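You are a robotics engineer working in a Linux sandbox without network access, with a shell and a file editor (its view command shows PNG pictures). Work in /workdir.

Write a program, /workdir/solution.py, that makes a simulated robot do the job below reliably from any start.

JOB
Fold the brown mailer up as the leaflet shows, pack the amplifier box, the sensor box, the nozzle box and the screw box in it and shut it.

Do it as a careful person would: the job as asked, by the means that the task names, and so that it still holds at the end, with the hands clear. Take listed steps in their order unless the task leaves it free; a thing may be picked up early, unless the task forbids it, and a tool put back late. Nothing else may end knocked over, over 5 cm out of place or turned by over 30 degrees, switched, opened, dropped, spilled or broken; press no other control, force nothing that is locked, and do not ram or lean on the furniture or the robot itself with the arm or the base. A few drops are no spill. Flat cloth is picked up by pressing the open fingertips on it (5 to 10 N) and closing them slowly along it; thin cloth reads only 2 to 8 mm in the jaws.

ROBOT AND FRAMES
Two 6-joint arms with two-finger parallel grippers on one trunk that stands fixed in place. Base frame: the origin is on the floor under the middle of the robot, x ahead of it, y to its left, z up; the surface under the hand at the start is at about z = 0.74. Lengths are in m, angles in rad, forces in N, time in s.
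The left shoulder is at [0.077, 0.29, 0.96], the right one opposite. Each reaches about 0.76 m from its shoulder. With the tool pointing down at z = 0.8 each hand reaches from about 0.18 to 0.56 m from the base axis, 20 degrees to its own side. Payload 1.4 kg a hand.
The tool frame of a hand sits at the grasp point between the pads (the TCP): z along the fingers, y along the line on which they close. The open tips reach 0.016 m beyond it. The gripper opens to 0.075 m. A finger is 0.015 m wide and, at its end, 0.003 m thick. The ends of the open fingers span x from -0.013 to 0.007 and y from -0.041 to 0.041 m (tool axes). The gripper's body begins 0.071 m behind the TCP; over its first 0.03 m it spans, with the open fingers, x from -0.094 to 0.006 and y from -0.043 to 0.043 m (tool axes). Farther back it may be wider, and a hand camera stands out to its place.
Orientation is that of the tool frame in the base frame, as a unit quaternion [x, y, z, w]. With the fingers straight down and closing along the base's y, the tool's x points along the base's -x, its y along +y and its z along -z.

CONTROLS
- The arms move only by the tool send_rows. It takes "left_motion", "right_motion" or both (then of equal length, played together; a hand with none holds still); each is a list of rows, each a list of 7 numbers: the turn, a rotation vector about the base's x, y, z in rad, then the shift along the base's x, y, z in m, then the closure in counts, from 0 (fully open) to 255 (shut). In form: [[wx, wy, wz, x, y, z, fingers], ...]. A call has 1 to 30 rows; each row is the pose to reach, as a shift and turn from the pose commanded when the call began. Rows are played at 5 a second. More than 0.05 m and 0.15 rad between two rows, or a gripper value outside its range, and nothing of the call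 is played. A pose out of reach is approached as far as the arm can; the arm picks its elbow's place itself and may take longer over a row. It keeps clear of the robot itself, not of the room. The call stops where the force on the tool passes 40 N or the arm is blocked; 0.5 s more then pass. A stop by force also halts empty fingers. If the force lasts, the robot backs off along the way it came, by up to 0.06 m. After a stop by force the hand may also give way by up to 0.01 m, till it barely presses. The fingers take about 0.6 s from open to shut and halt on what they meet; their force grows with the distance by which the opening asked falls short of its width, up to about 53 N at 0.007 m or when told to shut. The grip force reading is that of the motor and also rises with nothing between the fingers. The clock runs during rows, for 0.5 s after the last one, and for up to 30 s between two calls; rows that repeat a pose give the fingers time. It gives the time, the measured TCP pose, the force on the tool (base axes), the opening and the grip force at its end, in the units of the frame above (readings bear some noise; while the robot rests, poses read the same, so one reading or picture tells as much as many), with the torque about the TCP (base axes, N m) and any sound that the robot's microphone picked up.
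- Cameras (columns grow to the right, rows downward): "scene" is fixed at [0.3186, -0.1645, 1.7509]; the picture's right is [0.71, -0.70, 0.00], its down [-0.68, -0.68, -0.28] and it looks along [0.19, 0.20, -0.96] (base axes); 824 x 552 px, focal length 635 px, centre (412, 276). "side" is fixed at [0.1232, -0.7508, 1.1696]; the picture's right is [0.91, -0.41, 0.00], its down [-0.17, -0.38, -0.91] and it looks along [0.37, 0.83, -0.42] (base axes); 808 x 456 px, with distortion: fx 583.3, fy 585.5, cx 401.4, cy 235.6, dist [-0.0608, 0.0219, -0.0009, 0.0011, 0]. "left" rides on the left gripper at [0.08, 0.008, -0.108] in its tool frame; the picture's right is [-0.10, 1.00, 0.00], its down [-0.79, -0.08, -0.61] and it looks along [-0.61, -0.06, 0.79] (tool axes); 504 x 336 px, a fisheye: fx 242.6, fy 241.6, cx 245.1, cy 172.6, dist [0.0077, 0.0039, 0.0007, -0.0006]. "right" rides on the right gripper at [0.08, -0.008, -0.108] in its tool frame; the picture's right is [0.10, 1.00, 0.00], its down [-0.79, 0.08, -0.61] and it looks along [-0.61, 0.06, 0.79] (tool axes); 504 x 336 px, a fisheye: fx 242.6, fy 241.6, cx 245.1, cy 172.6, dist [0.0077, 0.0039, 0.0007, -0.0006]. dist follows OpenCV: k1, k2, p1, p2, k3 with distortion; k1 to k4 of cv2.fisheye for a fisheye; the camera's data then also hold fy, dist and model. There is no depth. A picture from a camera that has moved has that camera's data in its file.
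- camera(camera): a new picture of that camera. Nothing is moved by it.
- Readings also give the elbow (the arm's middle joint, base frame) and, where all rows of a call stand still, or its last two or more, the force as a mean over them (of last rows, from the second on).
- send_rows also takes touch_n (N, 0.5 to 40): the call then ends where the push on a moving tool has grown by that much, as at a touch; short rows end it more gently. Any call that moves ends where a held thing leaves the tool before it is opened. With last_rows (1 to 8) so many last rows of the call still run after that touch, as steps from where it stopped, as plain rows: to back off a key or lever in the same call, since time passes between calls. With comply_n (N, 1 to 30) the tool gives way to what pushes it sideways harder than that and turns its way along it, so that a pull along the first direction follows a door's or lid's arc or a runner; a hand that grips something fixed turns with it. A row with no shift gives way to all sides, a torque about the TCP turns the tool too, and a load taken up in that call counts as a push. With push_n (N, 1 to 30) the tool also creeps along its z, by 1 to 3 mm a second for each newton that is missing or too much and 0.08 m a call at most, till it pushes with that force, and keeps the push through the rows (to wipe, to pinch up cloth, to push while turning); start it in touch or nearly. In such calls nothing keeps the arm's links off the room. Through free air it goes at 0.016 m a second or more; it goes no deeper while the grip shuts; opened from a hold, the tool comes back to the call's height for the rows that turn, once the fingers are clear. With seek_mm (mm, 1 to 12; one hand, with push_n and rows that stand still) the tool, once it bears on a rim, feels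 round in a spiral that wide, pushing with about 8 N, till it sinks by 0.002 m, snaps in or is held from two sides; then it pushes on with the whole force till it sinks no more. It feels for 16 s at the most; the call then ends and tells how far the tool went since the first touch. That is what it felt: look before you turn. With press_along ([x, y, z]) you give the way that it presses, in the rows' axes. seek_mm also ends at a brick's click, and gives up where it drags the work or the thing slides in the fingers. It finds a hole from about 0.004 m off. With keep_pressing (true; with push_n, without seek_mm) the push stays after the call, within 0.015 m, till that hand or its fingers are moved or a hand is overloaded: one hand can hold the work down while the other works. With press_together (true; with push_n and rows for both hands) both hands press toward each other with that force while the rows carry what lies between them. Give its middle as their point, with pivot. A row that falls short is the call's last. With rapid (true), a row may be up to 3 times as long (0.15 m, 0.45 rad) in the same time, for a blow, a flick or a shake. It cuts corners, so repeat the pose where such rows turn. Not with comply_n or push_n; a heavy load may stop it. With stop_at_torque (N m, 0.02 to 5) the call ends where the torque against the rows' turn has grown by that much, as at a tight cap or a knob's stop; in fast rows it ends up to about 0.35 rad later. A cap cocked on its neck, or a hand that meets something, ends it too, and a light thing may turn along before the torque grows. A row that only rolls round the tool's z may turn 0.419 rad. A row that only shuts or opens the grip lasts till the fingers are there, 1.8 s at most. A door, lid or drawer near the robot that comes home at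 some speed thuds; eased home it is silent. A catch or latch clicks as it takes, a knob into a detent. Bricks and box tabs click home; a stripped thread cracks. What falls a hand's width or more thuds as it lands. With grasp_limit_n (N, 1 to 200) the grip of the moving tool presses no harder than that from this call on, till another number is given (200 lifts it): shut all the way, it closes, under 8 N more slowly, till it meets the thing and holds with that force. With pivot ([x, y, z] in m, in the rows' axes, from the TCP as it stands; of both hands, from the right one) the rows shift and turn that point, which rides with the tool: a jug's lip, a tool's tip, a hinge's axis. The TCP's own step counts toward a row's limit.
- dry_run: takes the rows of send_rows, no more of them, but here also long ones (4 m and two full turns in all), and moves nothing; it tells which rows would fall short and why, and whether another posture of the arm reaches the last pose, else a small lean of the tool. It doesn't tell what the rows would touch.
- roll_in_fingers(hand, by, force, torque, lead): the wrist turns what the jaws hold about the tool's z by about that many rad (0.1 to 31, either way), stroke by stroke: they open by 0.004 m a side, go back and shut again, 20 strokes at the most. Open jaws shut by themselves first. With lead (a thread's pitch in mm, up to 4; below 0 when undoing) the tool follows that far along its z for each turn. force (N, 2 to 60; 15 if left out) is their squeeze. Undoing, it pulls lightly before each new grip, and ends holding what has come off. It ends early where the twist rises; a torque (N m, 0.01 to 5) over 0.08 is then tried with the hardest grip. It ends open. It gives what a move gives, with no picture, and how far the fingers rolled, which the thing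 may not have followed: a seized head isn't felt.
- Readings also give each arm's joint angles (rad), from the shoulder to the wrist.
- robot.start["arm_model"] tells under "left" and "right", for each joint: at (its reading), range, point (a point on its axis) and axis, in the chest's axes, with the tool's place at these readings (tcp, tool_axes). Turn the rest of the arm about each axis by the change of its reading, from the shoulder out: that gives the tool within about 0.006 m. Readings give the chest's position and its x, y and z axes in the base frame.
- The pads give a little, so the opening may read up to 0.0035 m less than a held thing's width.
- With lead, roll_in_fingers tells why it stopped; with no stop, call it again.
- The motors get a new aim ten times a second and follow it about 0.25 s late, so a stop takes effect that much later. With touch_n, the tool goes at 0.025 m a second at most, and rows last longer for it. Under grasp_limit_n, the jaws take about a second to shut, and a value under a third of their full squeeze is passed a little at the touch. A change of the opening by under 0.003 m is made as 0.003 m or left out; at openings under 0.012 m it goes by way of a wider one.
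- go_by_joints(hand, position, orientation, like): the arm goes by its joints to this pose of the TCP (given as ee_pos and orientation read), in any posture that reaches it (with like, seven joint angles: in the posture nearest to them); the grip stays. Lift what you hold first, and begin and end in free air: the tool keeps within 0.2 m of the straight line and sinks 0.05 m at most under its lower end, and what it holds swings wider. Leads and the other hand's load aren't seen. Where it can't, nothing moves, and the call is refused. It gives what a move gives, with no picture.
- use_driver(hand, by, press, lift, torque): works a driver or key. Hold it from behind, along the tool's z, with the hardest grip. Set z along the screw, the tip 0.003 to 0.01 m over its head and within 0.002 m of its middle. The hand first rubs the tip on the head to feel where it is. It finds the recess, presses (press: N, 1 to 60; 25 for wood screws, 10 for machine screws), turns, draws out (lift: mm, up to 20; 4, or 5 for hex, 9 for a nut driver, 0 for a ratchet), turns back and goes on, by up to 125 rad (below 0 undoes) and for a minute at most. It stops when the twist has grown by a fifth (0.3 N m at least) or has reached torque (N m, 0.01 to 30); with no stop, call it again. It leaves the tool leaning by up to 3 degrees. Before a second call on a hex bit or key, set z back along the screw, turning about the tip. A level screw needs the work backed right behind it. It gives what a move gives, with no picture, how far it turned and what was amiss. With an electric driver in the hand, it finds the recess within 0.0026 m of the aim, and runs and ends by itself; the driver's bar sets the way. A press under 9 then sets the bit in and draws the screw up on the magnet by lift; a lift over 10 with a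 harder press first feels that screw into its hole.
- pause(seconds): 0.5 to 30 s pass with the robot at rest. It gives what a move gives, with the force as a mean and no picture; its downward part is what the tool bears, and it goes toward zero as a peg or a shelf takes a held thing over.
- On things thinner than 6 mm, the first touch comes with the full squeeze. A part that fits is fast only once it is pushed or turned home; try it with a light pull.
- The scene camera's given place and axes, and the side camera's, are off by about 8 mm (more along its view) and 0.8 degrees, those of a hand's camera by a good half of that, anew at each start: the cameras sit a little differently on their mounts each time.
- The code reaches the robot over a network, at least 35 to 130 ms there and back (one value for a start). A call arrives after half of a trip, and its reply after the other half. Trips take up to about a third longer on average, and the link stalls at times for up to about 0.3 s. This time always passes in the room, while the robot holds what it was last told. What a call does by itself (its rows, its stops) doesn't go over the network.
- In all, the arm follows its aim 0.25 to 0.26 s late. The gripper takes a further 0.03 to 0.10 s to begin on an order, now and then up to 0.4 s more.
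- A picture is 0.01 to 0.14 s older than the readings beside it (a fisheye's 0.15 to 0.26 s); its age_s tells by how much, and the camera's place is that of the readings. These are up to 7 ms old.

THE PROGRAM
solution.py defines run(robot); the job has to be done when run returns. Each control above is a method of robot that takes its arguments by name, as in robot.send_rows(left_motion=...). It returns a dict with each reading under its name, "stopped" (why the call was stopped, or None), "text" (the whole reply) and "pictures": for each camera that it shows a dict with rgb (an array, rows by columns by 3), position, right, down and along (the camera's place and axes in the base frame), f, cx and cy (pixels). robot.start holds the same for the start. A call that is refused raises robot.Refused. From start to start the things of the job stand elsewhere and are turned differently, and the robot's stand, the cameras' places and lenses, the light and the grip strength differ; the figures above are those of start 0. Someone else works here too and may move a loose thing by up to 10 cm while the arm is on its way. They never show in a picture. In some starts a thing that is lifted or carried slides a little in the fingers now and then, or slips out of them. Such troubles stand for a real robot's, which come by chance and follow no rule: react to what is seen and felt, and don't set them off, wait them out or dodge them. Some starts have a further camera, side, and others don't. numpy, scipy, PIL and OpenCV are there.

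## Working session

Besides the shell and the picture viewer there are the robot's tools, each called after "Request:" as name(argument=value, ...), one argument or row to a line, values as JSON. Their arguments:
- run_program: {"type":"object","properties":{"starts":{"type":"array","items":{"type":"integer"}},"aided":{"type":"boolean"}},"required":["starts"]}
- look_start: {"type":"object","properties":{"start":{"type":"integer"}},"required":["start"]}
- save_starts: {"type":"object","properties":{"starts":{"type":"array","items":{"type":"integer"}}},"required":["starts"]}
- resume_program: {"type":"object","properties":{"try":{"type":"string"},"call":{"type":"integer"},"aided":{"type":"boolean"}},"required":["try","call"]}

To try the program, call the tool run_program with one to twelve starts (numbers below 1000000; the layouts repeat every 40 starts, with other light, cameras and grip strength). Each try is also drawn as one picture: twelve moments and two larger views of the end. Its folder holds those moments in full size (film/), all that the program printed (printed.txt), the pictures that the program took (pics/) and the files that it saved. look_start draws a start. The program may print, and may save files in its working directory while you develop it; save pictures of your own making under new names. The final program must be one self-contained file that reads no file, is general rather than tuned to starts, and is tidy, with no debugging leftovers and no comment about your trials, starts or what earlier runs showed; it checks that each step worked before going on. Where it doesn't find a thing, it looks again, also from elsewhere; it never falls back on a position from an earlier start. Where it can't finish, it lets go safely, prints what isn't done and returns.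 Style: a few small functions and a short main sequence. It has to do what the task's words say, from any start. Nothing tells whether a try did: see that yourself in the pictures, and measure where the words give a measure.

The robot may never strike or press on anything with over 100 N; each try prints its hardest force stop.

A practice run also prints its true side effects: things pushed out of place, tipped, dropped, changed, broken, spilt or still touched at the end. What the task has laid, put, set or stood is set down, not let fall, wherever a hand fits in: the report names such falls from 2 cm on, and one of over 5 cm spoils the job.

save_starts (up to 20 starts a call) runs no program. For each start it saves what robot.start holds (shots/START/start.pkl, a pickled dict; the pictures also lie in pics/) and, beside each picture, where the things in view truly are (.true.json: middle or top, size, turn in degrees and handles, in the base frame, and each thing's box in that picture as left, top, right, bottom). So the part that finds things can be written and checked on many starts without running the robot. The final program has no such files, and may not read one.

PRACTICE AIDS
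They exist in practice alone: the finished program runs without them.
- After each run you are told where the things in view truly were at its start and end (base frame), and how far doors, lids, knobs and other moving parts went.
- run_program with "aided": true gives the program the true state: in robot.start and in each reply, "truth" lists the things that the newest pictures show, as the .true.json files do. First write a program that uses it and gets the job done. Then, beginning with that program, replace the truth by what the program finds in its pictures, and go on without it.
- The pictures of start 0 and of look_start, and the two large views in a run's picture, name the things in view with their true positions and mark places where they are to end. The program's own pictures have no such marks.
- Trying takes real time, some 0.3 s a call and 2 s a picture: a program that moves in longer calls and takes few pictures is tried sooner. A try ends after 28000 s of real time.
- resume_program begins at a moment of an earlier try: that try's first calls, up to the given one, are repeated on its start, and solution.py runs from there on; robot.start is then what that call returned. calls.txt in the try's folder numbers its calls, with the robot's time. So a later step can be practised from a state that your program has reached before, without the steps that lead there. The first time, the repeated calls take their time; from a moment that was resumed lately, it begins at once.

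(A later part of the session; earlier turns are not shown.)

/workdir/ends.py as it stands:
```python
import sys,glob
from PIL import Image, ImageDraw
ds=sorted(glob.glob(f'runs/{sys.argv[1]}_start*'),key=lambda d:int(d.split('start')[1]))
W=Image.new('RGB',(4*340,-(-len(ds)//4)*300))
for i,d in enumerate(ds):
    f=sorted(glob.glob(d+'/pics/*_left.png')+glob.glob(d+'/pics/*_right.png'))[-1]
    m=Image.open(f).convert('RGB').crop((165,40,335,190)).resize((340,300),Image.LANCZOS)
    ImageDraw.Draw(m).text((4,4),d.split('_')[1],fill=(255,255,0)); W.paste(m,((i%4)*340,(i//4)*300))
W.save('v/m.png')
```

Request:
run_program(
  starts=[179,180,202,208,181,182,183,186,189,193,195,203],
)

```text
start 179: the program ran to its end; ended at 1225 s after 426 calls; force stops 0; side effects: none; picture: runs/124_start179/film.png
truly, at the start (base frame, m): brown mailer middle [0.337, 0.063, 0.741], turned -82.0 degrees; amplifier box middle [0.294, 0.342, 0.749], turned 79.0 degrees; brown mailer inside top [0.341, 0.063, 0.743], turned -82.0 degrees; sensor box middle [0.483, 0.351, 0.749], turned -130.0 degrees; nozzle box middle [0.279, -0.256, 0.749], turned -103.0 degrees; screw box middle [0.354, -0.303, 0.749], turned 90.0 degrees; brown mailer right wall top middle [0.36, -0.091, 0.741], turned to 0.0 degrees (shut 90.0, open 0.0); brown mailer right outer wall middle [0.355, -0.059, 0.741], turned to -0.0 degrees (shut 90.0, open 0.0); brown mailer right inner wall middle [0.364, -0.122, 0.741], turned to 0.0 degrees (shut 90.0, open 0.0); brown mailer right front ear middle [0.273, -0.062, 0.741], turned to -0.0 degrees (shut 90.0, open 0.0); brown mailer right back ear middle [0.434, -0.038, 0.741], turned to 0.0 degrees (shut 90.0, open 0.0); brown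 mailer front wall middle [0.255, 0.051, 0.741], turned to 0.0 degrees (shut 90.0, open 0.0); brown mailer back wall middle [0.419, 0.075, 0.741], turned to -0.0 degrees (shut 90.0, open 0.0); brown mailer left outer wall middle [0.319, 0.184, 0.741], turned to -0.0 degrees (shut 90.0, open 0.0); brown mailer left front ear middle [0.24, 0.163, 0.741], turned to -0.0 degrees (shut 90.0, open 0.0); brown mailer left wall top middle [0.314, 0.216, 0.741], turned to 0.0 degrees (shut 90.0, open 0.0)
truly, at the end (base frame, m): brown mailer middle [0.399, -0.005, 0.741], turned -87.0 degrees; amplifier box middle [0.403, 0.048, 0.752], turned -2.0 degrees; brown mailer inside top [0.403, -0.005, 0.743], turned -87.0 degrees; sensor box middle [0.428, 0.0, 0.752], turned -93.0 degrees; nozzle box middle [0.403, -0.056, 0.752], turned -178.0 degrees; screw box middle [0.383, -0.007, 0.752], turned 92.0 degrees; blue t-shirt middle [0.428, -0.602, 0.73], its own corners (two of the hem, then the upper outer ends) [[0.505, -0.418, 0.722], [0.577, -0.493, 0.722], [0.404, -0.602, 0.733], [0.458, -0.618, 0.729]], the middle of its top edge [0.634, -0.715, 0.732], 29% lying open; spare lead coupler middle [0.188, 0.848, 0.807], turned 0.0 degrees
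truly, parts that move: brown mailer right wall top turns from 90 (shut) to 0 (open) degrees: 0 at the start, -0.1 to 85.5 on the way, 84.1 at the end; brown mailer right outer wall turns from 90 (shut) to 0 (open) degrees: -0 at the start, -0 to 90.2 on the way, 89.5 at the end; brown mailer right inner wall turns from 90 (shut) to 0 (open) degrees: 0 at the start, 0 to 111.5 on the way, 95.1 at the end; brown mailer right front ear turns from 90 (shut) to 0 (open) degrees: -0 at the start, -75 to 151.9 on the way, 89.5 at the end; brown mailer right back ear turns from 90 (shut) to 0 (open) degrees: 0 at the start, -78.4 to 146.5 on the way, 89.5 at the end; brown mailer front wall turns from 90 (shut) to 0 (open) degrees: 0 at the start, 0 to 161.7 on the way, 89.2 at the end; brown mailer back wall turns from 90 (shut) to 0 (open) degrees: -0 at the start, -0.1 to 162.4 on the way, 91.2 at the end; brown mailer left outer wall turns from 90 (shut) to 0 (open) degrees: -0 at the start, -0.1 to 90.4 on the way, 89.5 at the end
A step did not go through: the inner wall does not go in.
The mailer is folded, packed and shut.

start 180: the program ran to its end; ended at 1307 s after 441 calls; force stops 0; side effects: none; picture: runs/124_start180/film.png
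truly, at the start (base frame, m): brown mailer middle [0.438, -0.037, 0.741], turned -87.0 degrees; amplifier box middle [0.559, 0.27, 0.749], turned 36.0 degrees; brown mailer inside top [0.442, -0.037, 0.743], turned -87.0 degrees; sensor box middle [0.543, 0.163, 0.749], turned -142.0 degrees; nozzle box middle [0.388, -0.352, 0.749], turned 159.0 degrees; screw box middle [0.63, -0.288, 0.749], turned -114.0 degrees; brown mailer right front ear middle [0.361, -0.154, 0.741], turned to -0.0 degrees (shut 90.0, open 0.0); brown mailer front wall middle [0.355, -0.041, 0.741], turned to 0.0 degrees (shut 90.0, open 0.0); brown mailer right outer wall middle [0.443, -0.16, 0.741], turned to -0.0 degrees (shut 90.0, open 0.0); brown mailer right wall top middle [0.445, -0.192, 0.741], turned to 0.0 degrees (shut 90.0, open 0.0); brown mailer right inner wall middle [0.446, -0.224, 0.741], turned to 0.0 degrees (shut 90.0, open 0.0); brown mailer right back ear middle [0.524, -0.147, 0.741], turned to 0.0 degrees (shut 90.0, open 0.0); brown mailer left front ear middle [0.351, 0.073, 0.741], turned to -0.0 degrees (shut 90.0, open 0.0); spare lead coupler middle [0.288, 0.798, 0.807], turned 0.0 degrees; brown mailer left inner wall middle [0.429, 0.149, 0.741], turned to 0.0 degrees (shut 90.0, open 0.0); brown mailer back wall middle [0.521, -0.033, 0.741], turned to -0.0 degrees (shut 90.0, open 0.0)
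truly, at the end (base frame, m): brown mailer middle [0.404, -0.004, 0.741], turned -87.0 degrees; amplifier box middle [0.407, 0.049, 0.752], turned 1.0 degrees; brown mailer inside top [0.408, -0.003, 0.743], turned -87.0 degrees; sensor box middle [0.434, -0.005, 0.752], turned -89.0 degrees; nozzle box middle [0.41, -0.053, 0.752], turned -178.0 degrees; screw box middle [0.388, -0.005, 0.752], turned -88.0 degrees; spare lead plug middle [0.063, 0.798, 0.816], turned 0.0 degrees; spare lead plug middle [0.103, 0.816, 0.816], turned 0.0 degrees; spare lead coupler middle [0.228, 0.816, 0.807], turned 0.0 degrees; spare lead coupler middle [0.288, 0.798, 0.807], turned 0.0 degrees
truly, parts that move: brown mailer right front ear turns from 90 (shut) to 0 (open) degrees: -0 at the start, -77.4 to 149.5 on the way, 89.5 at the end; brown mailer front wall turns from 90 (shut) to 0 (open) degrees: 0 at the start, 0 to 162.4 on the way, 89.2 at the end; brown mailer right outer wall turns from 90 (shut) to 0 (open) degrees: -0 at the start, -0 to 90.2 on the way, 89.5 at the end; brown mailer right wall top turns from 90 (shut) to 0 (open) degrees: 0 at the start, 0 to 94.9 on the way, 92.8 at the end; brown mailer right inner wall turns from 90 (shut) to 0 (open) degrees: 0 at the start, 0 to 111.9 on the way, 86.4 at the end; brown mailer right back ear turns from 90 (shut) to 0 (open) degrees: 0 at the start, -78.8 to 142.6 on the way, 89.5 at the end; brown mailer left front ear turns from 90 (shut) to 0 (open) degrees: -0 at the start, -77.4 to 154.3 on the way, 89.5 at the end; brown mailer left inner wall turns from 90 (shut) to 0 (open) degrees: 0 at the start, 0 to 110.5 on the way, 86.5 at the end
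A step did not go through: the box has been moved.
The mailer is folded, packed and shut.

start 202: the program ran to its end; ended at 1270 s after 458 calls; force stops 0; side effects: none; picture: runs/124_start202/film.png
truly, at the start (base frame, m): brown mailer middle [0.478, -0.105, 0.741], turned -112.0 degrees; amplifier box middle [0.376, 0.179, 0.749], turned -30.0 degrees; brown mailer inside top [0.482, -0.106, 0.743], turned -112.0 degrees; sensor box middle [0.502, 0.184, 0.749], turned -179.0 degrees; nozzle box middle [0.515, -0.444, 0.749], turned 46.0 degrees; screw box middle [0.642, -0.398, 0.749], turned -166.0 degrees; brown mailer front wall middle [0.402, -0.073, 0.741], turned to 0.0 degrees (shut 90.0, open 0.0); brown mailer left front ear middle [0.446, 0.031, 0.741], turned to -0.0 degrees (shut 90.0, open 0.0); brown mailer right front ear middle [0.36, -0.179, 0.741], turned to -0.0 degrees (shut 90.0, open 0.0); brown mailer left outer wall middle [0.525, 0.008, 0.741], turned to -0.0 degrees (shut 90.0, open 0.0); brown mailer left wall top middle [0.538, 0.038, 0.741], turned to 0.0 degrees (shut 90.0, open 0.0); brown mailer left inner wall middle [0.55, 0.068, 0.741], turned to 0.0 degrees (shut 90.0, open 0.0); brown mailer right outer wall middle [0.432, -0.218, 0.741], turned to -0.0 degrees (shut 90.0, open 0.0); brown mailer right inner wall middle [0.407, -0.277, 0.741], turned to 0.0 degrees (shut 90.0, open 0.0); brown mailer right wall top middle [0.419, -0.248, 0.741], turned to 0.0 degrees (shut 90.0, open 0.0); brown mailer back wall middle [0.555, -0.137, 0.741], turned to -0.0 degrees (shut 90.0, open 0.0)
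truly, at the end (base frame, m): brown mailer middle [0.413, -0.004, 0.741], turned -86.0 degrees; amplifier box middle [0.413, 0.05, 0.752], turned 3.0 degrees; brown mailer inside top [0.417, -0.003, 0.743], turned -86.0 degrees; sensor box middle [0.44, -0.007, 0.752], turned -84.0 degrees; nozzle box middle [0.416, -0.056, 0.752], turned 5.0 degrees; screw box middle [0.393, -0.007, 0.752], turned -85.0 degrees; spare lead plug middle [0.063, 0.698, 0.816], turned 0.0 degrees; spare lead plug middle [0.103, 0.716, 0.816], turned 0.0 degrees
truly, parts that move: brown mailer front wall turns from 90 (shut) to 0 (open) degrees: 0 at the start, -0.1 to 162.5 on the way, 89.3 at the end; brown mailer left front ear turns from 90 (shut) to 0 (open) degrees: -0 at the start, -77.9 to 156 on the way, 89.5 at the end; brown mailer right front ear turns from 90 (shut) to 0 (open) degrees: -0 at the start, -77.9 to 153 on the way, 89.5 at the end; brown mailer left outer wall turns from 90 (shut) to 0 (open) degrees: -0 at the start, -0 to 90.1 on the way, 89.5 at the end; brown mailer left wall top turns from 90 (shut) to 0 (open) degrees: 0 at the start, 0 to 98.4 on the way, 92.7 at the end; brown mailer left inner wall turns from 90 (shut) to 0 (open) degrees: 0 at the start, 0 to 110.4 on the way, 86.6 at the end; brown mailer right outer wall turns from 90 (shut) to 0 (open) degrees: -0 at the start, -0 to 90.4 on the way, 89.5 at the end; brown mailer right inner wall turns from 90 (shut) to 0 (open) degrees: 0 at the start, -0.1 to 112.7 on the way, 86.5 at the end
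A step did not go through: the box has been moved.
The mailer is folded, packed and shut.

start 208: the program ran to its end; ended at 1308 s after 452 calls; force stops 0; side effects: none; picture: runs/124_start208/film.png
truly, at the start (base frame, m): brown mailer middle [0.401, 0.007, 0.741], turned -88.0 degrees; amplifier box middle [0.462, 0.265, 0.749], turned 133.0 degrees; brown mailer inside top [0.405, 0.007, 0.743], turned -88.0 degrees; sensor box middle [0.324, 0.325, 0.749], turned 123.0 degrees; nozzle box middle [0.532, -0.334, 0.749], turned -128.0 degrees; screw box middle [0.513, -0.239, 0.749], turned -66.0 degrees; brown mailer right front ear middle [0.322, -0.109, 0.741], turned to -0.0 degrees (shut 90.0, open 0.0); brown mailer left front ear middle [0.315, 0.118, 0.741], turned to -0.0 degrees (shut 90.0, open 0.0); brown mailer left outer wall middle [0.397, 0.13, 0.741], turned to -0.0 degrees (shut 90.0, open 0.0); brown mailer right outer wall middle [0.404, -0.115, 0.741], turned to -0.0 degrees (shut 90.0, open 0.0); brown mailer left wall top middle [0.396, 0.162, 0.741], turned to 0.0 degrees (shut 90.0, open 0.0); brown mailer right wall top middle [0.405, -0.148, 0.741], turned to 0.0 degrees (shut 90.0, open 0.0); brown mailer left inner wall middle [0.395, 0.194, 0.741], turned to 0.0 degrees (shut 90.0, open 0.0); brown mailer right inner wall middle [0.406, -0.179, 0.741], turned to 0.0 degrees (shut 90.0, open 0.0); brown mailer front wall middle [0.318, 0.005, 0.741], turned to 0.0 degrees (shut 90.0, open 0.0); brown mailer left back ear middle [0.479, 0.123, 0.741], turned to 0.0 degrees (shut 90.0, open 0.0)
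truly, at the end (base frame, m): brown mailer middle [0.408, -0.008, 0.741], turned -84.0 degrees; amplifier box middle [0.407, 0.047, 0.752], turned -176.0 degrees; brown mailer inside top [0.412, -0.007, 0.743], turned -84.0 degrees; sensor box middle [0.436, -0.002, 0.752], turned -91.0 degrees; nozzle box middle [0.413, -0.057, 0.752], turned -176.0 degrees; screw box middle [0.391, -0.009, 0.752], turned -84.0 degrees; blue t-shirt middle [0.478, -0.602, 0.73], its own corners (two of the hem, then the upper outer ends) [[0.555, -0.418, 0.722], [0.627, -0.493, 0.722], [0.454, -0.602, 0.733], [0.508, -0.618, 0.729]], the middle of its top edge [0.684, -0.715, 0.732], 29% lying open
truly, parts that move: brown mailer right front ear turns from 90 (shut) to 0 (open) degrees: -0 at the start, -77.6 to 153.9 on the way, 89.5 at the end; brown mailer left front ear turns from 90 (shut) to 0 (open) degrees: -0 at the start, -77.6 to 152.2 on the way, 89.5 at the end; brown mailer left outer wall turns from 90 (shut) to 0 (open) degrees: -0 at the start, -0 to 90.2 on the way, 89.5 at the end; brown mailer right outer wall turns from 90 (shut) to 0 (open) degrees: -0 at the start, -0 to 90.3 on the way, 89.5 at the end; brown mailer left wall top turns from 90 (shut) to 0 (open) degrees: 0 at the start, 0 to 98.3 on the way, 92.6 at the end; brown mailer right wall top turns from 90 (shut) to 0 (open) degrees: 0 at the start, 0 to 94.9 on the way, 92.7 at the end; brown mailer left inner wall turns from 90 (shut) to 0 (open) degrees: 0 at the start, -0.1 to 110.4 on the way, 86.7 at the end; brown mailer right inner wall turns from 90 (shut) to 0 (open) degrees: 0 at the start, 0 to 111.4 on the way, 86.5 at the end
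The mailer is folded, packed and shut.

start 181: the program ran to its end; ended at 1217 s after 430 calls; force stops 1, the hardest at 40 N; side effects: none; picture: runs/124_start181/film.png
truly, at the start (base frame, m): brown mailer middle [0.337, -0.075, 0.741], turned -66.0 degrees; amplifier box middle [0.404, 0.157, 0.749], turned -117.0 degrees; brown mailer inside top [0.341, -0.073, 0.743], turned -66.0 degrees; sensor box middle [0.416, 0.265, 0.749], turned 11.0 degrees; nozzle box middle [0.368, -0.374, 0.749], turned 30.0 degrees; screw box middle [0.501, -0.408, 0.749], turned 174.0 degrees; brown mailer left outer wall middle [0.286, 0.037, 0.741], turned to -0.0 degrees (shut 90.0, open 0.0); brown mailer left wall top middle [0.273, 0.066, 0.741], turned to 0.0 degrees (shut 90.0, open 0.0); brown mailer right front ear middle [0.31, -0.212, 0.741], turned to -0.0 degrees (shut 90.0, open 0.0); brown mailer left front ear middle [0.216, -0.005, 0.741], turned to -0.0 degrees (shut 90.0, open 0.0); brown mailer left inner wall middle [0.26, 0.095, 0.741], turned to 0.0 degrees (shut 90.0, open 0.0); brown mailer right outer wall middle [0.388, -0.186, 0.741], turned to -0.0 degrees (shut 90.0, open 0.0); brown mailer right wall top middle [0.401, -0.216, 0.741], turned to 0.0 degrees (shut 90.0, open 0.0); brown mailer left back ear middle [0.364, 0.063, 0.741], turned to 0.0 degrees (shut 90.0, open 0.0); brown mailer right inner wall middle [0.414, -0.244, 0.741], turned to 0.0 degrees (shut 90.0, open 0.0); brown mailer front wall middle [0.262, -0.109, 0.741], turned to 0.0 degrees (shut 90.0, open 0.0)
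truly, at the end (base frame, m): brown mailer middle [0.432, -0.024, 0.741], turned -96.0 degrees; amplifier box middle [0.444, 0.03, 0.752], turned 171.0 degrees; brown mailer inside top [0.436, -0.024, 0.743], turned -96.0 degrees; sensor box middle [0.456, -0.023, 0.752], turned 80.0 degrees; nozzle box middle [0.429, -0.074, 0.752], turned -7.0 degrees; screw box middle [0.412, -0.022, 0.752], turned -97.0 degrees; spare lead coupler middle [0.188, 0.698, 0.807], turned 0.0 degrees; spare lead plug middle [0.003, 0.716, 0.816], turned 0.0 degrees; spare lead plug middle [-0.037, 0.698, 0.816], turned 0.0 degrees; blue t-shirt middle [0.428, -0.752, 0.73], its own corners (two of the hem, then the upper outer ends) [[0.505, -0.568, 0.722], [0.577, -0.643, 0.722], [0.404, -0.752, 0.733], [0.458, -0.768, 0.729]], the middle of its top edge [0.634, -0.865, 0.732], 29% lying open
truly, parts that move: brown mailer left outer wall turns from 90 (shut) to 0 (open) degrees: -0 at the start, -0 to 90 on the way, 89.5 at the end; brown mailer left wall top turns from 90 (shut) to 0 (open) degrees: 0 at the start, -0.1 to 97.7 on the way, 92.4 at the end; brown mailer right front ear turns from 90 (shut) to 0 (open) degrees: -0 at the start, -77.4 to 153.9 on the way, 89.5 at the end; brown mailer left front ear turns from 90 (shut) to 0 (open) degrees: -0 at the start, -77.4 to 155.4 on the way, 89.5 at the end; brown mailer left inner wall turns from 90 (shut) to 0 (open) degrees: 0 at the start, -0.1 to 109.6 on the way, 86.9 at the end; brown mailer right outer wall turns from 90 (shut) to 0 (open) degrees: -0 at the start, -0 to 90.3 on the way, 89.5 at the end; brown mailer right wall top turns from 90 (shut) to 0 (open) degrees: 0 at the start, 0 to 97.7 on the way,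 92.5 at the end; brown mailer left back ear turns from 90 (shut) to 0 (open) degrees: 0 at the start, -78.7 to 148.8 on the way, 89.5 at the end
A step did not go through: stopped in row 7 (right hand): the force on the tool passed its limit at 40 N (the readings are from after the stop); the commanded pose is now the measured one.
A step did not go through: lid and flap are not between the fingers.
The mailer is folded, packed and shut.

start 182: the program ran to its end; ended at 1185 s after 428 calls; force stops 0; side effects: none; picture: runs/124_start182/film.png
truly, at the start (base frame, m): brown mailer middle [0.404, -0.026, 0.741], turned -115.0 degrees; amplifier box middle [0.346, 0.204, 0.749], turned -38.0 degrees; brown mailer inside top [0.407, -0.028, 0.743], turned -115.0 degrees; sensor box middle [0.605, 0.264, 0.749], turned 57.0 degrees; nozzle box middle [0.63, -0.282, 0.749], turned 5.0 degrees; screw box middle [0.449, -0.256, 0.749], turned 99.0 degrees; brown mailer right wall top middle [0.339, -0.167, 0.741], turned to 0.0 degrees (shut 90.0, open 0.0); brown mailer right inner wall middle [0.326, -0.196, 0.741], turned to 0.0 degrees (shut 90.0, open 0.0); brown mailer right outer wall middle [0.353, -0.138, 0.741], turned to -0.0 degrees (shut 90.0, open 0.0); brown mailer right back ear middle [0.431, -0.164, 0.741], turned to 0.0 degrees (shut 90.0, open 0.0); brown mailer right front ear middle [0.282, -0.096, 0.741], turned to -0.0 degrees (shut 90.0, open 0.0); brown mailer right lid wing middle [0.511, -0.189, 0.741], turned to 0.0 degrees (shut 90.0, open 0.0); brown mailer back wall middle [0.479, -0.061, 0.741], turned to -0.0 degrees (shut 90.0, open 0.0); brown mailer front wall middle [0.329, 0.008, 0.741], turned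 to 0.0 degrees (shut 90.0, open 0.0); spare lead coupler middle [0.238, 0.748, 0.807], turned 0.0 degrees; brown mailer lid middle [0.553, -0.095, 0.741], turned to -0.0 degrees (shut 90.0, open 0.0)
truly, at the end (base frame, m): brown mailer middle [0.405, -0.009, 0.741], turned -85.0 degrees; amplifier box middle [0.406, 0.046, 0.752], turned 3.0 degrees; brown mailer inside top [0.409, -0.009, 0.743], turned -85.0 degrees; sensor box middle [0.433, -0.01, 0.752], turned 96.0 degrees; nozzle box middle [0.408, -0.061, 0.752], turned 5.0 degrees; screw box middle [0.385, -0.013, 0.752], turned 95.0 degrees; spare lead coupler middle [0.238, 0.748, 0.807], turned 0.0 degrees; spare lead coupler middle [0.178, 0.766, 0.807], turned 0.0 degrees; spare lead plug middle [0.053, 0.766, 0.816], turned 0.0 degrees
truly, parts that move: brown mailer right wall top turns from 90 (shut) to 0 (open) degrees: 0 at the start, -0.1 to 94.9 on the way, 92.6 at the end; brown mailer right inner wall turns from 90 (shut) to 0 (open) degrees: 0 at the start, 0 to 112.1 on the way, 86.6 at the end; brown mailer right outer wall turns from 90 (shut) to 0 (open) degrees: -0 at the start, -0 to 90.3 on the way, 89.5 at the end; brown mailer right back ear turns from 90 (shut) to 0 (open) degrees: 0 at the start, -78.1 to 144.8 on the way, 89.5 at the end; brown mailer right front ear turns from 90 (shut) to 0 (open) degrees: -0 at the start, -77 to 150.8 on the way, 89.5 at the end; brown mailer right lid wing turns from 90 (shut) to 0 (open) degrees: 0 at the start, 0 to 172 on the way, 93.6 at the end; brown mailer back wall turns from 90 (shut) to 0 (open) degrees: -0 at the start, -0 to 162.3 on the way, 91.2 at the end; brown mailer front wall turns from 90 (shut) to 0 (open) degrees: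 0 at the start, 0 to 162.3 on the way, 89.2 at the end
A step did not go through: the box has been moved.
The mailer is folded, packed and shut.

start 183: the program ran to its end; ended at 1344 s after 456 calls; force stops 0; side effects: none; picture: runs/124_start183/film.png
truly, at the start (base frame, m): brown mailer middle [0.468, 0.102, 0.741], turned -87.0 degrees; amplifier box middle [0.559, 0.393, 0.749], turned -68.0 degrees; brown mailer inside top [0.472, 0.103, 0.743], turned -87.0 degrees; sensor box middle [0.421, 0.437, 0.749], turned -51.0 degrees; nozzle box middle [0.575, -0.142, 0.749], turned 110.0 degrees; screw box middle [0.363, -0.12, 0.749], turned -75.0 degrees; brown mailer right front ear middle [0.392, -0.015, 0.741], turned to -0.0 degrees (shut 90.0, open 0.0); brown mailer front wall middle [0.385, 0.099, 0.741], turned to 0.0 degrees (shut 90.0, open 0.0); brown mailer right outer wall middle [0.474, -0.02, 0.741], turned to -0.0 degrees (shut 90.0, open 0.0); brown mailer right wall top middle [0.475, -0.052, 0.741], turned to 0.0 degrees (shut 90.0, open 0.0); brown mailer right inner wall middle [0.477, -0.084, 0.741], turned to 0.0 degrees (shut 90.0, open 0.0); brown mailer left front ear middle [0.381, 0.212, 0.741], turned to -0.0 degrees (shut 90.0, open 0.0); brown mailer right back ear middle [0.555, -0.007, 0.741], turned to 0.0 degrees (shut 90.0, open 0.0); brown mailer back wall middle [0.551, 0.106, 0.741], turned to -0.0 degrees (shut 90.0, open 0.0); brown mailer left outer wall middle [0.462, 0.225, 0.741], turned to -0.0 degrees (shut 90.0, open 0.0); brown mailer left inner wall middle [0.459, 0.289, 0.741], turned to 0.0 degrees (shut 90.0, open 0.0)
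truly, at the end (base frame, m): brown mailer middle [0.41, -0.006, 0.741], turned -85.0 degrees; amplifier box middle [0.41, 0.052, 0.752], turned -1.0 degrees; brown mailer inside top [0.414, -0.006, 0.743], turned -85.0 degrees; sensor box middle [0.44, -0.008, 0.752], turned -88.0 degrees; nozzle box middle [0.416, -0.056, 0.752], turned -177.0 degrees; screw box middle [0.389, 0.0, 0.752], turned -85.0 degrees; spare lead coupler middle [0.288, 0.898, 0.807], turned 0.0 degrees; blue t-shirt middle [0.528, -0.552, 0.73], its own corners (two of the hem, then the upper outer ends) [[0.605, -0.368, 0.722], [0.677, -0.443, 0.722], [0.504, -0.552, 0.733], [0.558, -0.568, 0.729]], the middle of its top edge [0.734, -0.665, 0.732], 29% lying open; spare lead coupler middle [0.228, 0.916, 0.807], turned 0.0 degrees
truly, parts that move: brown mailer right front ear turns from 90 (shut) to 0 (open) degrees: -0 at the start, -76.7 to 153.1 on the way, 89.5 at the end; brown mailer front wall turns from 90 (shut) to 0 (open) degrees: 0 at the start, 0 to 162.2 on the way, 89.3 at the end; brown mailer right outer wall turns from 90 (shut) to 0 (open) degrees: -0 at the start, -0 to 90.5 on the way, 89.5 at the end; brown mailer right wall top turns from 90 (shut) to 0 (open) degrees: 0 at the start, 0 to 94.5 on the way, 92.4 at the end; brown mailer right inner wall turns from 90 (shut) to 0 (open) degrees: 0 at the start, 0 to 111.1 on the way, 86.6 at the end; brown mailer left front ear turns from 90 (shut) to 0 (open) degrees: -0 at the start, -76.7 to 152.3 on the way, 89.5 at the end; brown mailer right back ear turns from 90 (shut) to 0 (open) degrees: 0 at the start, -78 to 142.8 on the way, 89.5 at the end; brown mailer back wall turns from 90 (shut) to 0 (open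) degrees: -0 at the start, -0 to 162.2 on the way, 91.1 at the end
The mailer is folded, packed and shut.

start 186: the program ran to its end; ended at 605 s after 310 calls; force stops 0; side effects: none; picture: runs/124_start186/film.png
truly, at the start (base frame, m): brown mailer middle [0.36, 0.041, 0.741], turned -101.0 degrees; amplifier box middle [0.423, 0.328, 0.749], turned -171.0 degrees; brown mailer inside top [0.364, 0.04, 0.743], turned -101.0 degrees; sensor box middle [0.61, 0.27, 0.749], turned -55.0 degrees; nozzle box middle [0.441, -0.198, 0.749], turned 24.0 degrees; screw box middle [0.625, -0.338, 0.749], turned -66.0 degrees; brown mailer left front ear middle [0.301, 0.168, 0.741], turned to -0.0 degrees (shut 90.0, open 0.0); brown mailer front wall middle [0.278, 0.057, 0.741], turned to 0.0 degrees (shut 90.0, open 0.0); brown mailer left outer wall middle [0.383, 0.161, 0.741], turned to -0.0 degrees (shut 90.0, open 0.0); brown mailer left wall top middle [0.389, 0.193, 0.741], turned to 0.0 degrees (shut 90.0, open 0.0); brown mailer left inner wall middle [0.396, 0.224, 0.741], turned to 0.0 degrees (shut 90.0, open 0.0); brown mailer left back ear middle [0.462, 0.137, 0.741], turned to 0.0 degrees (shut 90.0, open 0.0); brown mailer back wall middle [0.441, 0.025, 0.741], turned to -0.0 degrees (shut 90.0, open 0.0); blue t-shirt middle [0.478, -0.602, 0.73], its own corners (two of the hem, then the upper outer ends) [[0.555, -0.418, 0.722], [0.627, -0.493, 0.722], [0.454, -0.602, 0.733], [0.508, -0.618, 0.729]], the middle of its top edge [0.684, -0.715, 0.732], 29% lying open; brown mailer right front ear middle [0.258, -0.055, 0.741], turned to -0.0 degrees (shut 90.0, open 0.0); brown mailer right outer wall middle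 [0.336, -0.079, 0.741], turned to -0.0 degrees (shut 90.0, open 0.0)
truly, at the end (base frame, m): brown mailer middle [0.36, 0.041, 0.741], turned -101.0 degrees; amplifier box middle [0.422, 0.395, 0.749], turned -180.0 degrees; brown mailer inside top [0.364, 0.04, 0.743], turned -101.0 degrees; sensor box middle [0.61, 0.27, 0.749], turned -55.0 degrees; nozzle box middle [0.441, -0.198, 0.749], turned 24.0 degrees; screw box middle [0.625, -0.338, 0.749], turned -66.0 degrees; spare lead coupler middle [0.238, 0.848, 0.807], turned 0.0 degrees; spare lead coupler middle [0.178, 0.866, 0.807], turned 0.0 degrees; blue t-shirt middle [0.478, -0.602, 0.73], its own corners (two of the hem, then the upper outer ends) [[0.555, -0.418, 0.722], [0.627, -0.493, 0.722], [0.454, -0.602, 0.733], [0.508, -0.618, 0.729]], the middle of its top edge [0.684, -0.715, 0.732], 29% lying open; brown mailer left front ear middle [0.301, 0.168, 0.741], turned to -0.0 degrees (shut 90.0, open 0.0); brown mailer left inner wall middle [0.396, 0.224, 0.741], turned to 0.0 degrees (shut 90.0, open 0.0); brown mailer left wall top middle [0.389, 0.193, 0.741], turned to 0.0 degrees (shut 90.0, open 0.0); brown mailer right inner wall middle [0.324, -0.142, 0.741], turned to 0.0 degrees (shut 90.0, open 0.0)
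truly, parts that move: brown mailer left front ear turns from 90 (shut) to 0 (open) degrees: -0 at the start, -0 to -0 on the way, -0 at the end; brown mailer front wall turns from 90 (shut) to 0 (open) degrees: 0 at the start, 0 to 0 on the way, 0 at the end; brown mailer left outer wall turns from 90 (shut) to 0 (open) degrees: -0 at the start, -0 to -0 on the way, -0 at the end; brown mailer left wall top turns from 90 (shut) to 0 (open) degrees: 0 at the start, 0 to 0 on the way, 0 at the end; brown mailer left inner wall turns from 90 (shut) to 0 (open) degrees: 0 at the start, 0 to 0 on the way, 0 at the end; brown mailer left back ear turns from 90 (shut) to 0 (open) degrees: 0 at the start, 0 to 0 on the way, 0 at the end; brown mailer back wall turns from 90 (shut) to 0 (open) degrees: -0 at the start, -0 to -0 on the way, -0 at the end; brown mailer right front ear turns from 90 (shut) to 0 (open) degrees: -0 at the start, -0 to -0 on the way, -0 at the end
A step did not go through: the box has been moved.
A step did not go through: the box has been moved.
A step did not go through: the box has been moved.
A step did not go through: the box has been moved.
A step did not go through: the box has been moved.
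A step did not go through: the box has been moved.
A step did not go through: the box has been moved.
A step did not go through: the box has been moved.
A step did not go through: the box has been moved.
A step did not go through: the box has been moved.
A step did not go through: the box has been moved.
Gave up: the boxes are still in the way. Not done: making room, turning the blank, the back wall, the front wall, the ears, the side walls, packing the boxes, the lid's wings, shutting the lid.

start 189: the program ran to its end; ended at 1237 s after 419 calls; force stops 0; side effects: none; picture: runs/124_start189/film.png
truly, at the start (base frame, m): brown mailer middle [0.421, -0.144, 0.741], turned 83.0 degrees; amplifier box middle [0.305, 0.16, 0.749], turned 101.0 degrees; brown mailer inside top [0.417, -0.143, 0.743], turned 83.0 degrees; sensor box middle [0.487, 0.143, 0.749], turned -124.0 degrees; nozzle box middle [0.488, -0.399, 0.749], turned -128.0 degrees; screw box middle [0.296, -0.31, 0.749], turned -103.0 degrees; brown mailer right lid wing middle [0.27, -0.02, 0.741], turned to 0.0 degrees (shut 90.0, open 0.0); brown mailer right back ear middle [0.354, -0.02, 0.741], turned to 0.0 degrees (shut 90.0, open 0.0); brown mailer left back ear middle [0.325, -0.246, 0.741], turned to 0.0 degrees (shut 90.0, open 0.0); brown mailer left lid wing middle [0.244, -0.225, 0.741], turned to 0.0 degrees (shut 90.0, open 0.0); brown mailer left outer wall middle [0.405, -0.265, 0.741], turned to -0.0 degrees (shut 90.0, open 0.0); brown mailer lid middle [0.257, -0.122, 0.741], turned to -0.0 degrees (shut 90.0, open 0.0); brown mailer back wall middle [0.338, -0.133, 0.741], turned to -0.0 degrees (shut 90.0, open 0.0); brown mailer left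 wall top middle [0.4, -0.297, 0.741], turned to 0.0 degrees (shut 90.0, open 0.0); brown mailer tuck flap middle [0.18, -0.112, 0.741], turned to -0.0 degrees (shut 90.0, open 0.0); brown mailer left inner wall middle [0.396, -0.329, 0.741], turned to 0.0 degrees (shut 90.0, open 0.0)
truly, at the end (base frame, m): brown mailer middle [0.408, -0.003, 0.741], turned -86.0 degrees; amplifier box middle [0.41, 0.053, 0.752], turned -176.0 degrees; brown mailer inside top [0.412, -0.003, 0.743], turned -86.0 degrees; sensor box middle [0.435, 0.003, 0.752], turned -91.0 degrees; nozzle box middle [0.413, -0.052, 0.752], turned -176.0 degrees; screw box middle [0.389, -0.005, 0.752], turned 96.0 degrees; spare lead coupler middle [0.238, 0.698, 0.807], turned 0.0 degrees; spare lead coupler middle [0.178, 0.716, 0.807], turned 0.0 degrees
truly, parts that move: brown mailer right lid wing turns from 90 (shut) to 0 (open) degrees: 0 at the start, -0.2 to 172 on the way, 93.8 at the end; brown mailer right back ear turns from 90 (shut) to 0 (open) degrees: 0 at the start, -78.8 to 147.3 on the way, 89.5 at the end; brown mailer left back ear turns from 90 (shut) to 0 (open) degrees: 0 at the start, -78.8 to 145.3 on the way, 89.5 at the end; brown mailer left lid wing turns from 90 (shut) to 0 (open) degrees: 0 at the start, 0 to 172 on the way, 93.6 at the end; brown mailer left outer wall turns from 90 (shut) to 0 (open) degrees: -0 at the start, -0 to 90 on the way, 89.5 at the end; brown mailer lid turns from 90 (shut) to 0 (open) degrees: -0 at the start, -52.3 to 91.3 on the way, 91.2 at the end; brown mailer back wall turns from 90 (shut) to 0 (open) degrees: -0 at the start, -0 to 162.7 on the way, 91.2 at the end; brown mailer left wall top turns from 90 (shut) to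 0 (open) degrees: 0 at the start, 0 to 97.7 on the way, 92.6 at the end
The mailer is folded, packed and shut.

start 193: the program ran to its end; ended at 1333 s after 456 calls; force stops 1, the hardest at 40 N; side effects: none; picture: runs/124_start193/film.png
truly, at the start (base frame, m): brown mailer middle [0.415, -0.062, 0.741], turned -20.0 degrees; amplifier box middle [0.405, 0.27, 0.749], turned 86.0 degrees; brown mailer inside top [0.416, -0.059, 0.743], turned -20.0 degrees; sensor box middle [0.309, 0.18, 0.749], turned 95.0 degrees; nozzle box middle [0.389, -0.32, 0.749], turned 125.0 degrees; screw box middle [0.507, -0.258, 0.749], turned -127.0 degrees; brown mailer left back ear middle [0.336, 0.053, 0.741], turned to 0.0 degrees (shut 90.0, open 0.0); brown mailer left lid wing middle [0.374, 0.128, 0.741], turned to 0.0 degrees (shut 90.0, open 0.0); brown mailer front wall middle [0.386, -0.14, 0.741], turned to 0.0 degrees (shut 90.0, open 0.0); brown mailer left outer wall middle [0.299, -0.02, 0.741], turned to -0.0 degrees (shut 90.0, open 0.0); brown mailer left wall top middle [0.269, -0.009, 0.741], turned to -0.0 degrees (shut 90.0, open 0.0); brown mailer left front ear middle [0.28, -0.1, 0.741], turned to -0.0 degrees (shut 90.0, open 0.0); brown mailer left inner wall middle [0.239, 0.002, 0.741], turned to -0.0 degrees (shut 90.0, open 0.0); brown mailer back wall middle [0.443, 0.016, 0.741], turned to -0.0 degrees (shut 90.0, open 0.0); brown mailer lid middle [0.471, 0.092, 0.741], turned to -0.0 degrees (shut 90.0, open 0.0); brown mailer right front ear middle [0.493, -0.178, 0.741], turned to -0.0 degrees (shut 90.0, open 0.0)
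truly, at the end (base frame, m): brown mailer middle [0.4, -0.007, 0.741], turned -88.0 degrees; amplifier box middle [0.402, 0.048, 0.752], turned 2.0 degrees; brown mailer inside top [0.404, -0.006, 0.743], turned -88.0 degrees; sensor box middle [0.425, -0.003, 0.752], turned -94.0 degrees; nozzle box middle [0.399, -0.057, 0.752], turned -180.0 degrees; screw box middle [0.38, -0.006, 0.752], turned -90.0 degrees; spare lead coupler middle [0.238, 0.848, 0.807], turned 0.0 degrees; spare lead coupler middle [0.178, 0.866, 0.807], turned 0.0 degrees; blue t-shirt middle [0.478, -0.602, 0.73], its own corners (two of the hem, then the upper outer ends) [[0.555, -0.418, 0.722], [0.627, -0.493, 0.722], [0.454, -0.602, 0.733], [0.508, -0.618, 0.729]], the middle of its top edge [0.684, -0.715, 0.732], 29% lying open
truly, parts that move: brown mailer left back ear turns from 90 (shut) to 0 (open) degrees: 0 at the start, -77.7 to 148.3 on the way, 89.5 at the end; brown mailer left lid wing turns from 90 (shut) to 0 (open) degrees: 0 at the start, 0 to 172 on the way, 93.4 at the end; brown mailer front wall turns from 90 (shut) to 0 (open) degrees: 0 at the start, 0 to 162.3 on the way, 89.2 at the end; brown mailer left outer wall turns from 90 (shut) to 0 (open) degrees: -0 at the start, -0 to 90 on the way, 89.5 at the end; brown mailer left wall top turns from 90 (shut) to 0 (open) degrees: -0 at the start, -0 to 98 on the way, 92.7 at the end; brown mailer left front ear turns from 90 (shut) to 0 (open) degrees: -0 at the start, -77.3 to 153.8 on the way, 89.5 at the end; brown mailer left inner wall turns from 90 (shut) to 0 (open) degrees: -0 at the start, -0 to 110.6 on the way, 86.6 at the end; brown mailer back wall turns from 90 (shut) to 0 (open) degrees: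 -0 at the start, -0 to 162.2 on the way, 91.2 at the end
A step did not go through: stopped in row 6 (left hand): the force on the tool passed its limit at 40 N (the readings are from after the stop); the commanded pose is now the measured one.
The mailer is folded, packed and shut.

start 195: the program ran to its end; ended at 810 s after 299 calls; force stops 1, the hardest at 40 N; side effects: none; picture: runs/124_start195/film.png
truly, at the start (base frame, m): brown mailer middle [0.477, -0.044, 0.741], turned -55.0 degrees; amplifier box middle [0.531, 0.319, 0.749], turned 134.0 degrees; brown mailer inside top [0.48, -0.042, 0.743], turned -55.0 degrees; sensor box middle [0.405, 0.25, 0.749], turned 14.0 degrees; nozzle box middle [0.615, -0.382, 0.749], turned -170.0 degrees; screw box middle [0.487, -0.252, 0.749], turned -152.0 degrees; brown mailer left inner wall middle [0.371, 0.109, 0.741], turned to 0.0 degrees (shut 90.0, open 0.0); brown mailer left wall top middle [0.389, 0.083, 0.741], turned to 0.0 degrees (shut 90.0, open 0.0); brown mailer left outer wall middle [0.407, 0.056, 0.741], turned to -0.0 degrees (shut 90.0, open 0.0); brown mailer left front ear middle [0.345, 0.002, 0.741], turned to -0.0 degrees (shut 90.0, open 0.0); brown mailer left back ear middle [0.479, 0.095, 0.741], turned to 0.0 degrees (shut 90.0, open 0.0); brown mailer front wall middle [0.409, -0.092, 0.741], turned to 0.0 degrees (shut 90.0, open 0.0); brown mailer left lid wing middle [0.554, 0.134, 0.741], turned to 0.0 degrees (shut 90.0, open 0.0); blue t-shirt middle [0.578, -0.652, 0.73], its own corners (two of the hem, then the upper outer ends) [[0.655, -0.468, 0.722], [0.727, -0.543, 0.722], [0.554, -0.652, 0.733], [0.608, -0.668, 0.729]], the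 middle of its top edge [0.784, -0.765, 0.732], 29% lying open; brown mailer back wall middle [0.546, 0.003, 0.741], turned to -0.0 degrees (shut 90.0, open 0.0); brown mailer lid middle [0.612, 0.049, 0.741], turned to -0.0 degrees (shut 90.0, open 0.0)
truly, at the end (base frame, m): brown mailer middle [0.463, -0.003, 0.741], turned -93.0 degrees; amplifier box middle [0.587, 0.324, 0.749], turned 180.0 degrees; brown mailer inside top [0.467, -0.003, 0.743], turned -93.0 degrees; sensor box middle [0.663, 0.243, 0.749], turned 91.0 degrees; nozzle box middle [0.615, -0.382, 0.749], turned -170.0 degrees; screw box middle [0.485, -0.372, 0.749], turned -89.0 degrees
truly, parts that move: brown mailer left inner wall turns from 90 (shut) to 0 (open) degrees: 0 at the start, 0 to 0 on the way, -0 at the end; brown mailer left wall top turns from 90 (shut) to 0 (open) degrees: 0 at the start, 0 to 0 on the way, -0 at the end; brown mailer left outer wall turns from 90 (shut) to 0 (open) degrees: -0 at the start, -0.2 to 0.1 on the way, 0.1 at the end; brown mailer left front ear turns from 90 (shut) to 0 (open) degrees: -0 at the start, -78.2 to 155.3 on the way, 92.6 at the end; brown mailer left back ear turns from 90 (shut) to 0 (open) degrees: 0 at the start, -78.8 to 145.6 on the way, 86.5 at the end; brown mailer front wall turns from 90 (shut) to 0 (open) degrees: 0 at the start, 0 to 162.6 on the way, 90.9 at the end; brown mailer left lid wing turns from 90 (shut) to 0 (open) degrees: 0 at the start, -0.1 to 0.1 on the way, 0 at the end; brown mailer back wall turns from 90 (shut) to 0 (open) degrees: -0 at the start, -0 to 162.6 on the way, 92.5 at the end
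A step did not go through: stopped in row 27 (left hand): the force on the tool passed its limit at 40 N (the readings are from after the stop); the commanded pose is now the measured one.
A step did not go through: stopped in row 8 (right hand): the arm was blocked; the commanded pose is now the measured one.
Gave up: the mailer could not be carried. Not done: the side walls, packing the boxes, the lid's wings, shutting the lid.

start 203: the program ran to its end; ended at 1312 s after 429 calls; force stops 0; side effects: none; picture: runs/124_start203/film.png
truly, at the start (base frame, m): brown mailer middle [0.37, 0.06, 0.741], turned -101.0 degrees; amplifier box middle [0.54, 0.353, 0.749], turned 74.0 degrees; brown mailer inside top [0.374, 0.06, 0.743], turned -101.0 degrees; sensor box middle [0.427, 0.378, 0.749], turned -149.0 degrees; nozzle box middle [0.456, -0.18, 0.749], turned 13.0 degrees; screw box middle [0.587, -0.23, 0.749], turned -46.0 degrees; brown mailer right front ear middle [0.268, -0.035, 0.741], turned to -0.0 degrees (shut 90.0, open 0.0); brown mailer right outer wall middle [0.346, -0.06, 0.741], turned to -0.0 degrees (shut 90.0, open 0.0); brown mailer right wall top middle [0.339, -0.091, 0.741], turned to 0.0 degrees (shut 90.0, open 0.0); brown mailer right inner wall middle [0.333, -0.122, 0.741], turned to 0.0 degrees (shut 90.0, open 0.0); brown mailer front wall middle [0.289, 0.077, 0.741], turned to 0.0 degrees (shut 90.0, open 0.0); brown mailer left front ear middle [0.313, 0.188, 0.741], turned to -0.0 degrees (shut 90.0, open 0.0); brown mailer left wall top middle [0.401, 0.212, 0.741], turned to 0.0 degrees (shut 90.0, open 0.0); brown mailer right back ear middle [0.428, -0.067, 0.741], turned to 0.0 degrees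 (shut 90.0, open 0.0); brown mailer left outer wall middle [0.394, 0.181, 0.741], turned to -0.0 degrees (shut 90.0, open 0.0); brown mailer left inner wall middle [0.407, 0.243, 0.741], turned to 0.0 degrees (shut 90.0, open 0.0)
truly, at the end (base frame, m): brown mailer middle [0.402, -0.001, 0.741], turned -86.0 degrees; amplifier box middle [0.406, 0.053, 0.752], turned 1.0 degrees; brown mailer inside top [0.406, -0.001, 0.743], turned -86.0 degrees; sensor box middle [0.43, 0.002, 0.752], turned -91.0 degrees; nozzle box middle [0.406, -0.051, 0.752], turned 3.0 degrees; screw box middle [0.384, -0.003, 0.752], turned -87.0 degrees; blue t-shirt middle [0.478, -0.552, 0.73], its own corners (two of the hem, then the upper outer ends) [[0.555, -0.368, 0.722], [0.627, -0.443, 0.722], [0.454, -0.552, 0.733], [0.508, -0.568, 0.729]], the middle of its top edge [0.684, -0.665, 0.732], 29% lying open; spare lead coupler middle [0.238, 0.898, 0.807], turned 0.0 degrees; spare lead coupler middle [0.178, 0.916, 0.807], turned 0.0 degrees
truly, parts that move: brown mailer right front ear turns from 90 (shut) to 0 (open) degrees: -0 at the start, -77 to 149.9 on the way, 89.5 at the end; brown mailer right outer wall turns from 90 (shut) to 0 (open) degrees: -0 at the start, -0 to 90 on the way, 89.5 at the end; brown mailer right wall top turns from 90 (shut) to 0 (open) degrees: 0 at the start, 0 to 95.9 on the way, 92.8 at the end; brown mailer right inner wall turns from 90 (shut) to 0 (open) degrees: 0 at the start, 0 to 110.1 on the way, 86.4 at the end; brown mailer front wall turns from 90 (shut) to 0 (open) degrees: 0 at the start, 0 to 162.3 on the way, 89.3 at the end; brown mailer left front ear turns from 90 (shut) to 0 (open) degrees: -0 at the start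, -77 to 150.3 on the way, 89.5 at the end; brown mailer left wall top turns from 90 (shut) to 0 (open) degrees: 0 at the start, 0 to 97.7 on the way, 92.8 at the end; brown mailer right back ear turns from 90 (shut) to 0 (open) degrees: 0 at the start, -78.7 to 146.2 on the way, 89.5 at the end
The mailer is folded, packed and shut.
```

```bash
cd /workdir && cmp solution.py final_v4.py && echo same && timeout 60 python3 ends.py 124; tail -n 25 runs/124_start186/printed.txt; echo ------; tail -n 25 runs/124_start195/printed.txt
```

```text
same
A step did not go through: the box has been moved.
A step did not go through: the box has been moved.
A step did not go through: the box has been moved.
A step did not go through: the box has been moved.
A step did not go through: the box has been moved.
A step did not go through: the box has been moved.
A step did not go through: the box has been moved.
A step did not go through: the box has been moved.
A step did not go through: the box has been moved.
A step did not go through: the box has been moved.
A step did not go through: the box has been moved.
Gave up: the boxes are still in the way. Not done: making room, turning the blank, the back wall, the front wall, the ears, the side walls, packing the boxes, the lid's wings, shutting the lid.
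------
A step did not go through: stopped in row 27 (left hand): the force on the tool passed its limit at 40 N (the readings are from after the stop); the commanded pose is now the measured one.
A step did not go through: stopped in row 8 (right hand): the arm was blocked; the commanded pose is now the measured one.
Gave up: the mailer could not be carried. Not done: the side walls, packing the boxes, the lid's wings, shutting the lid.
```

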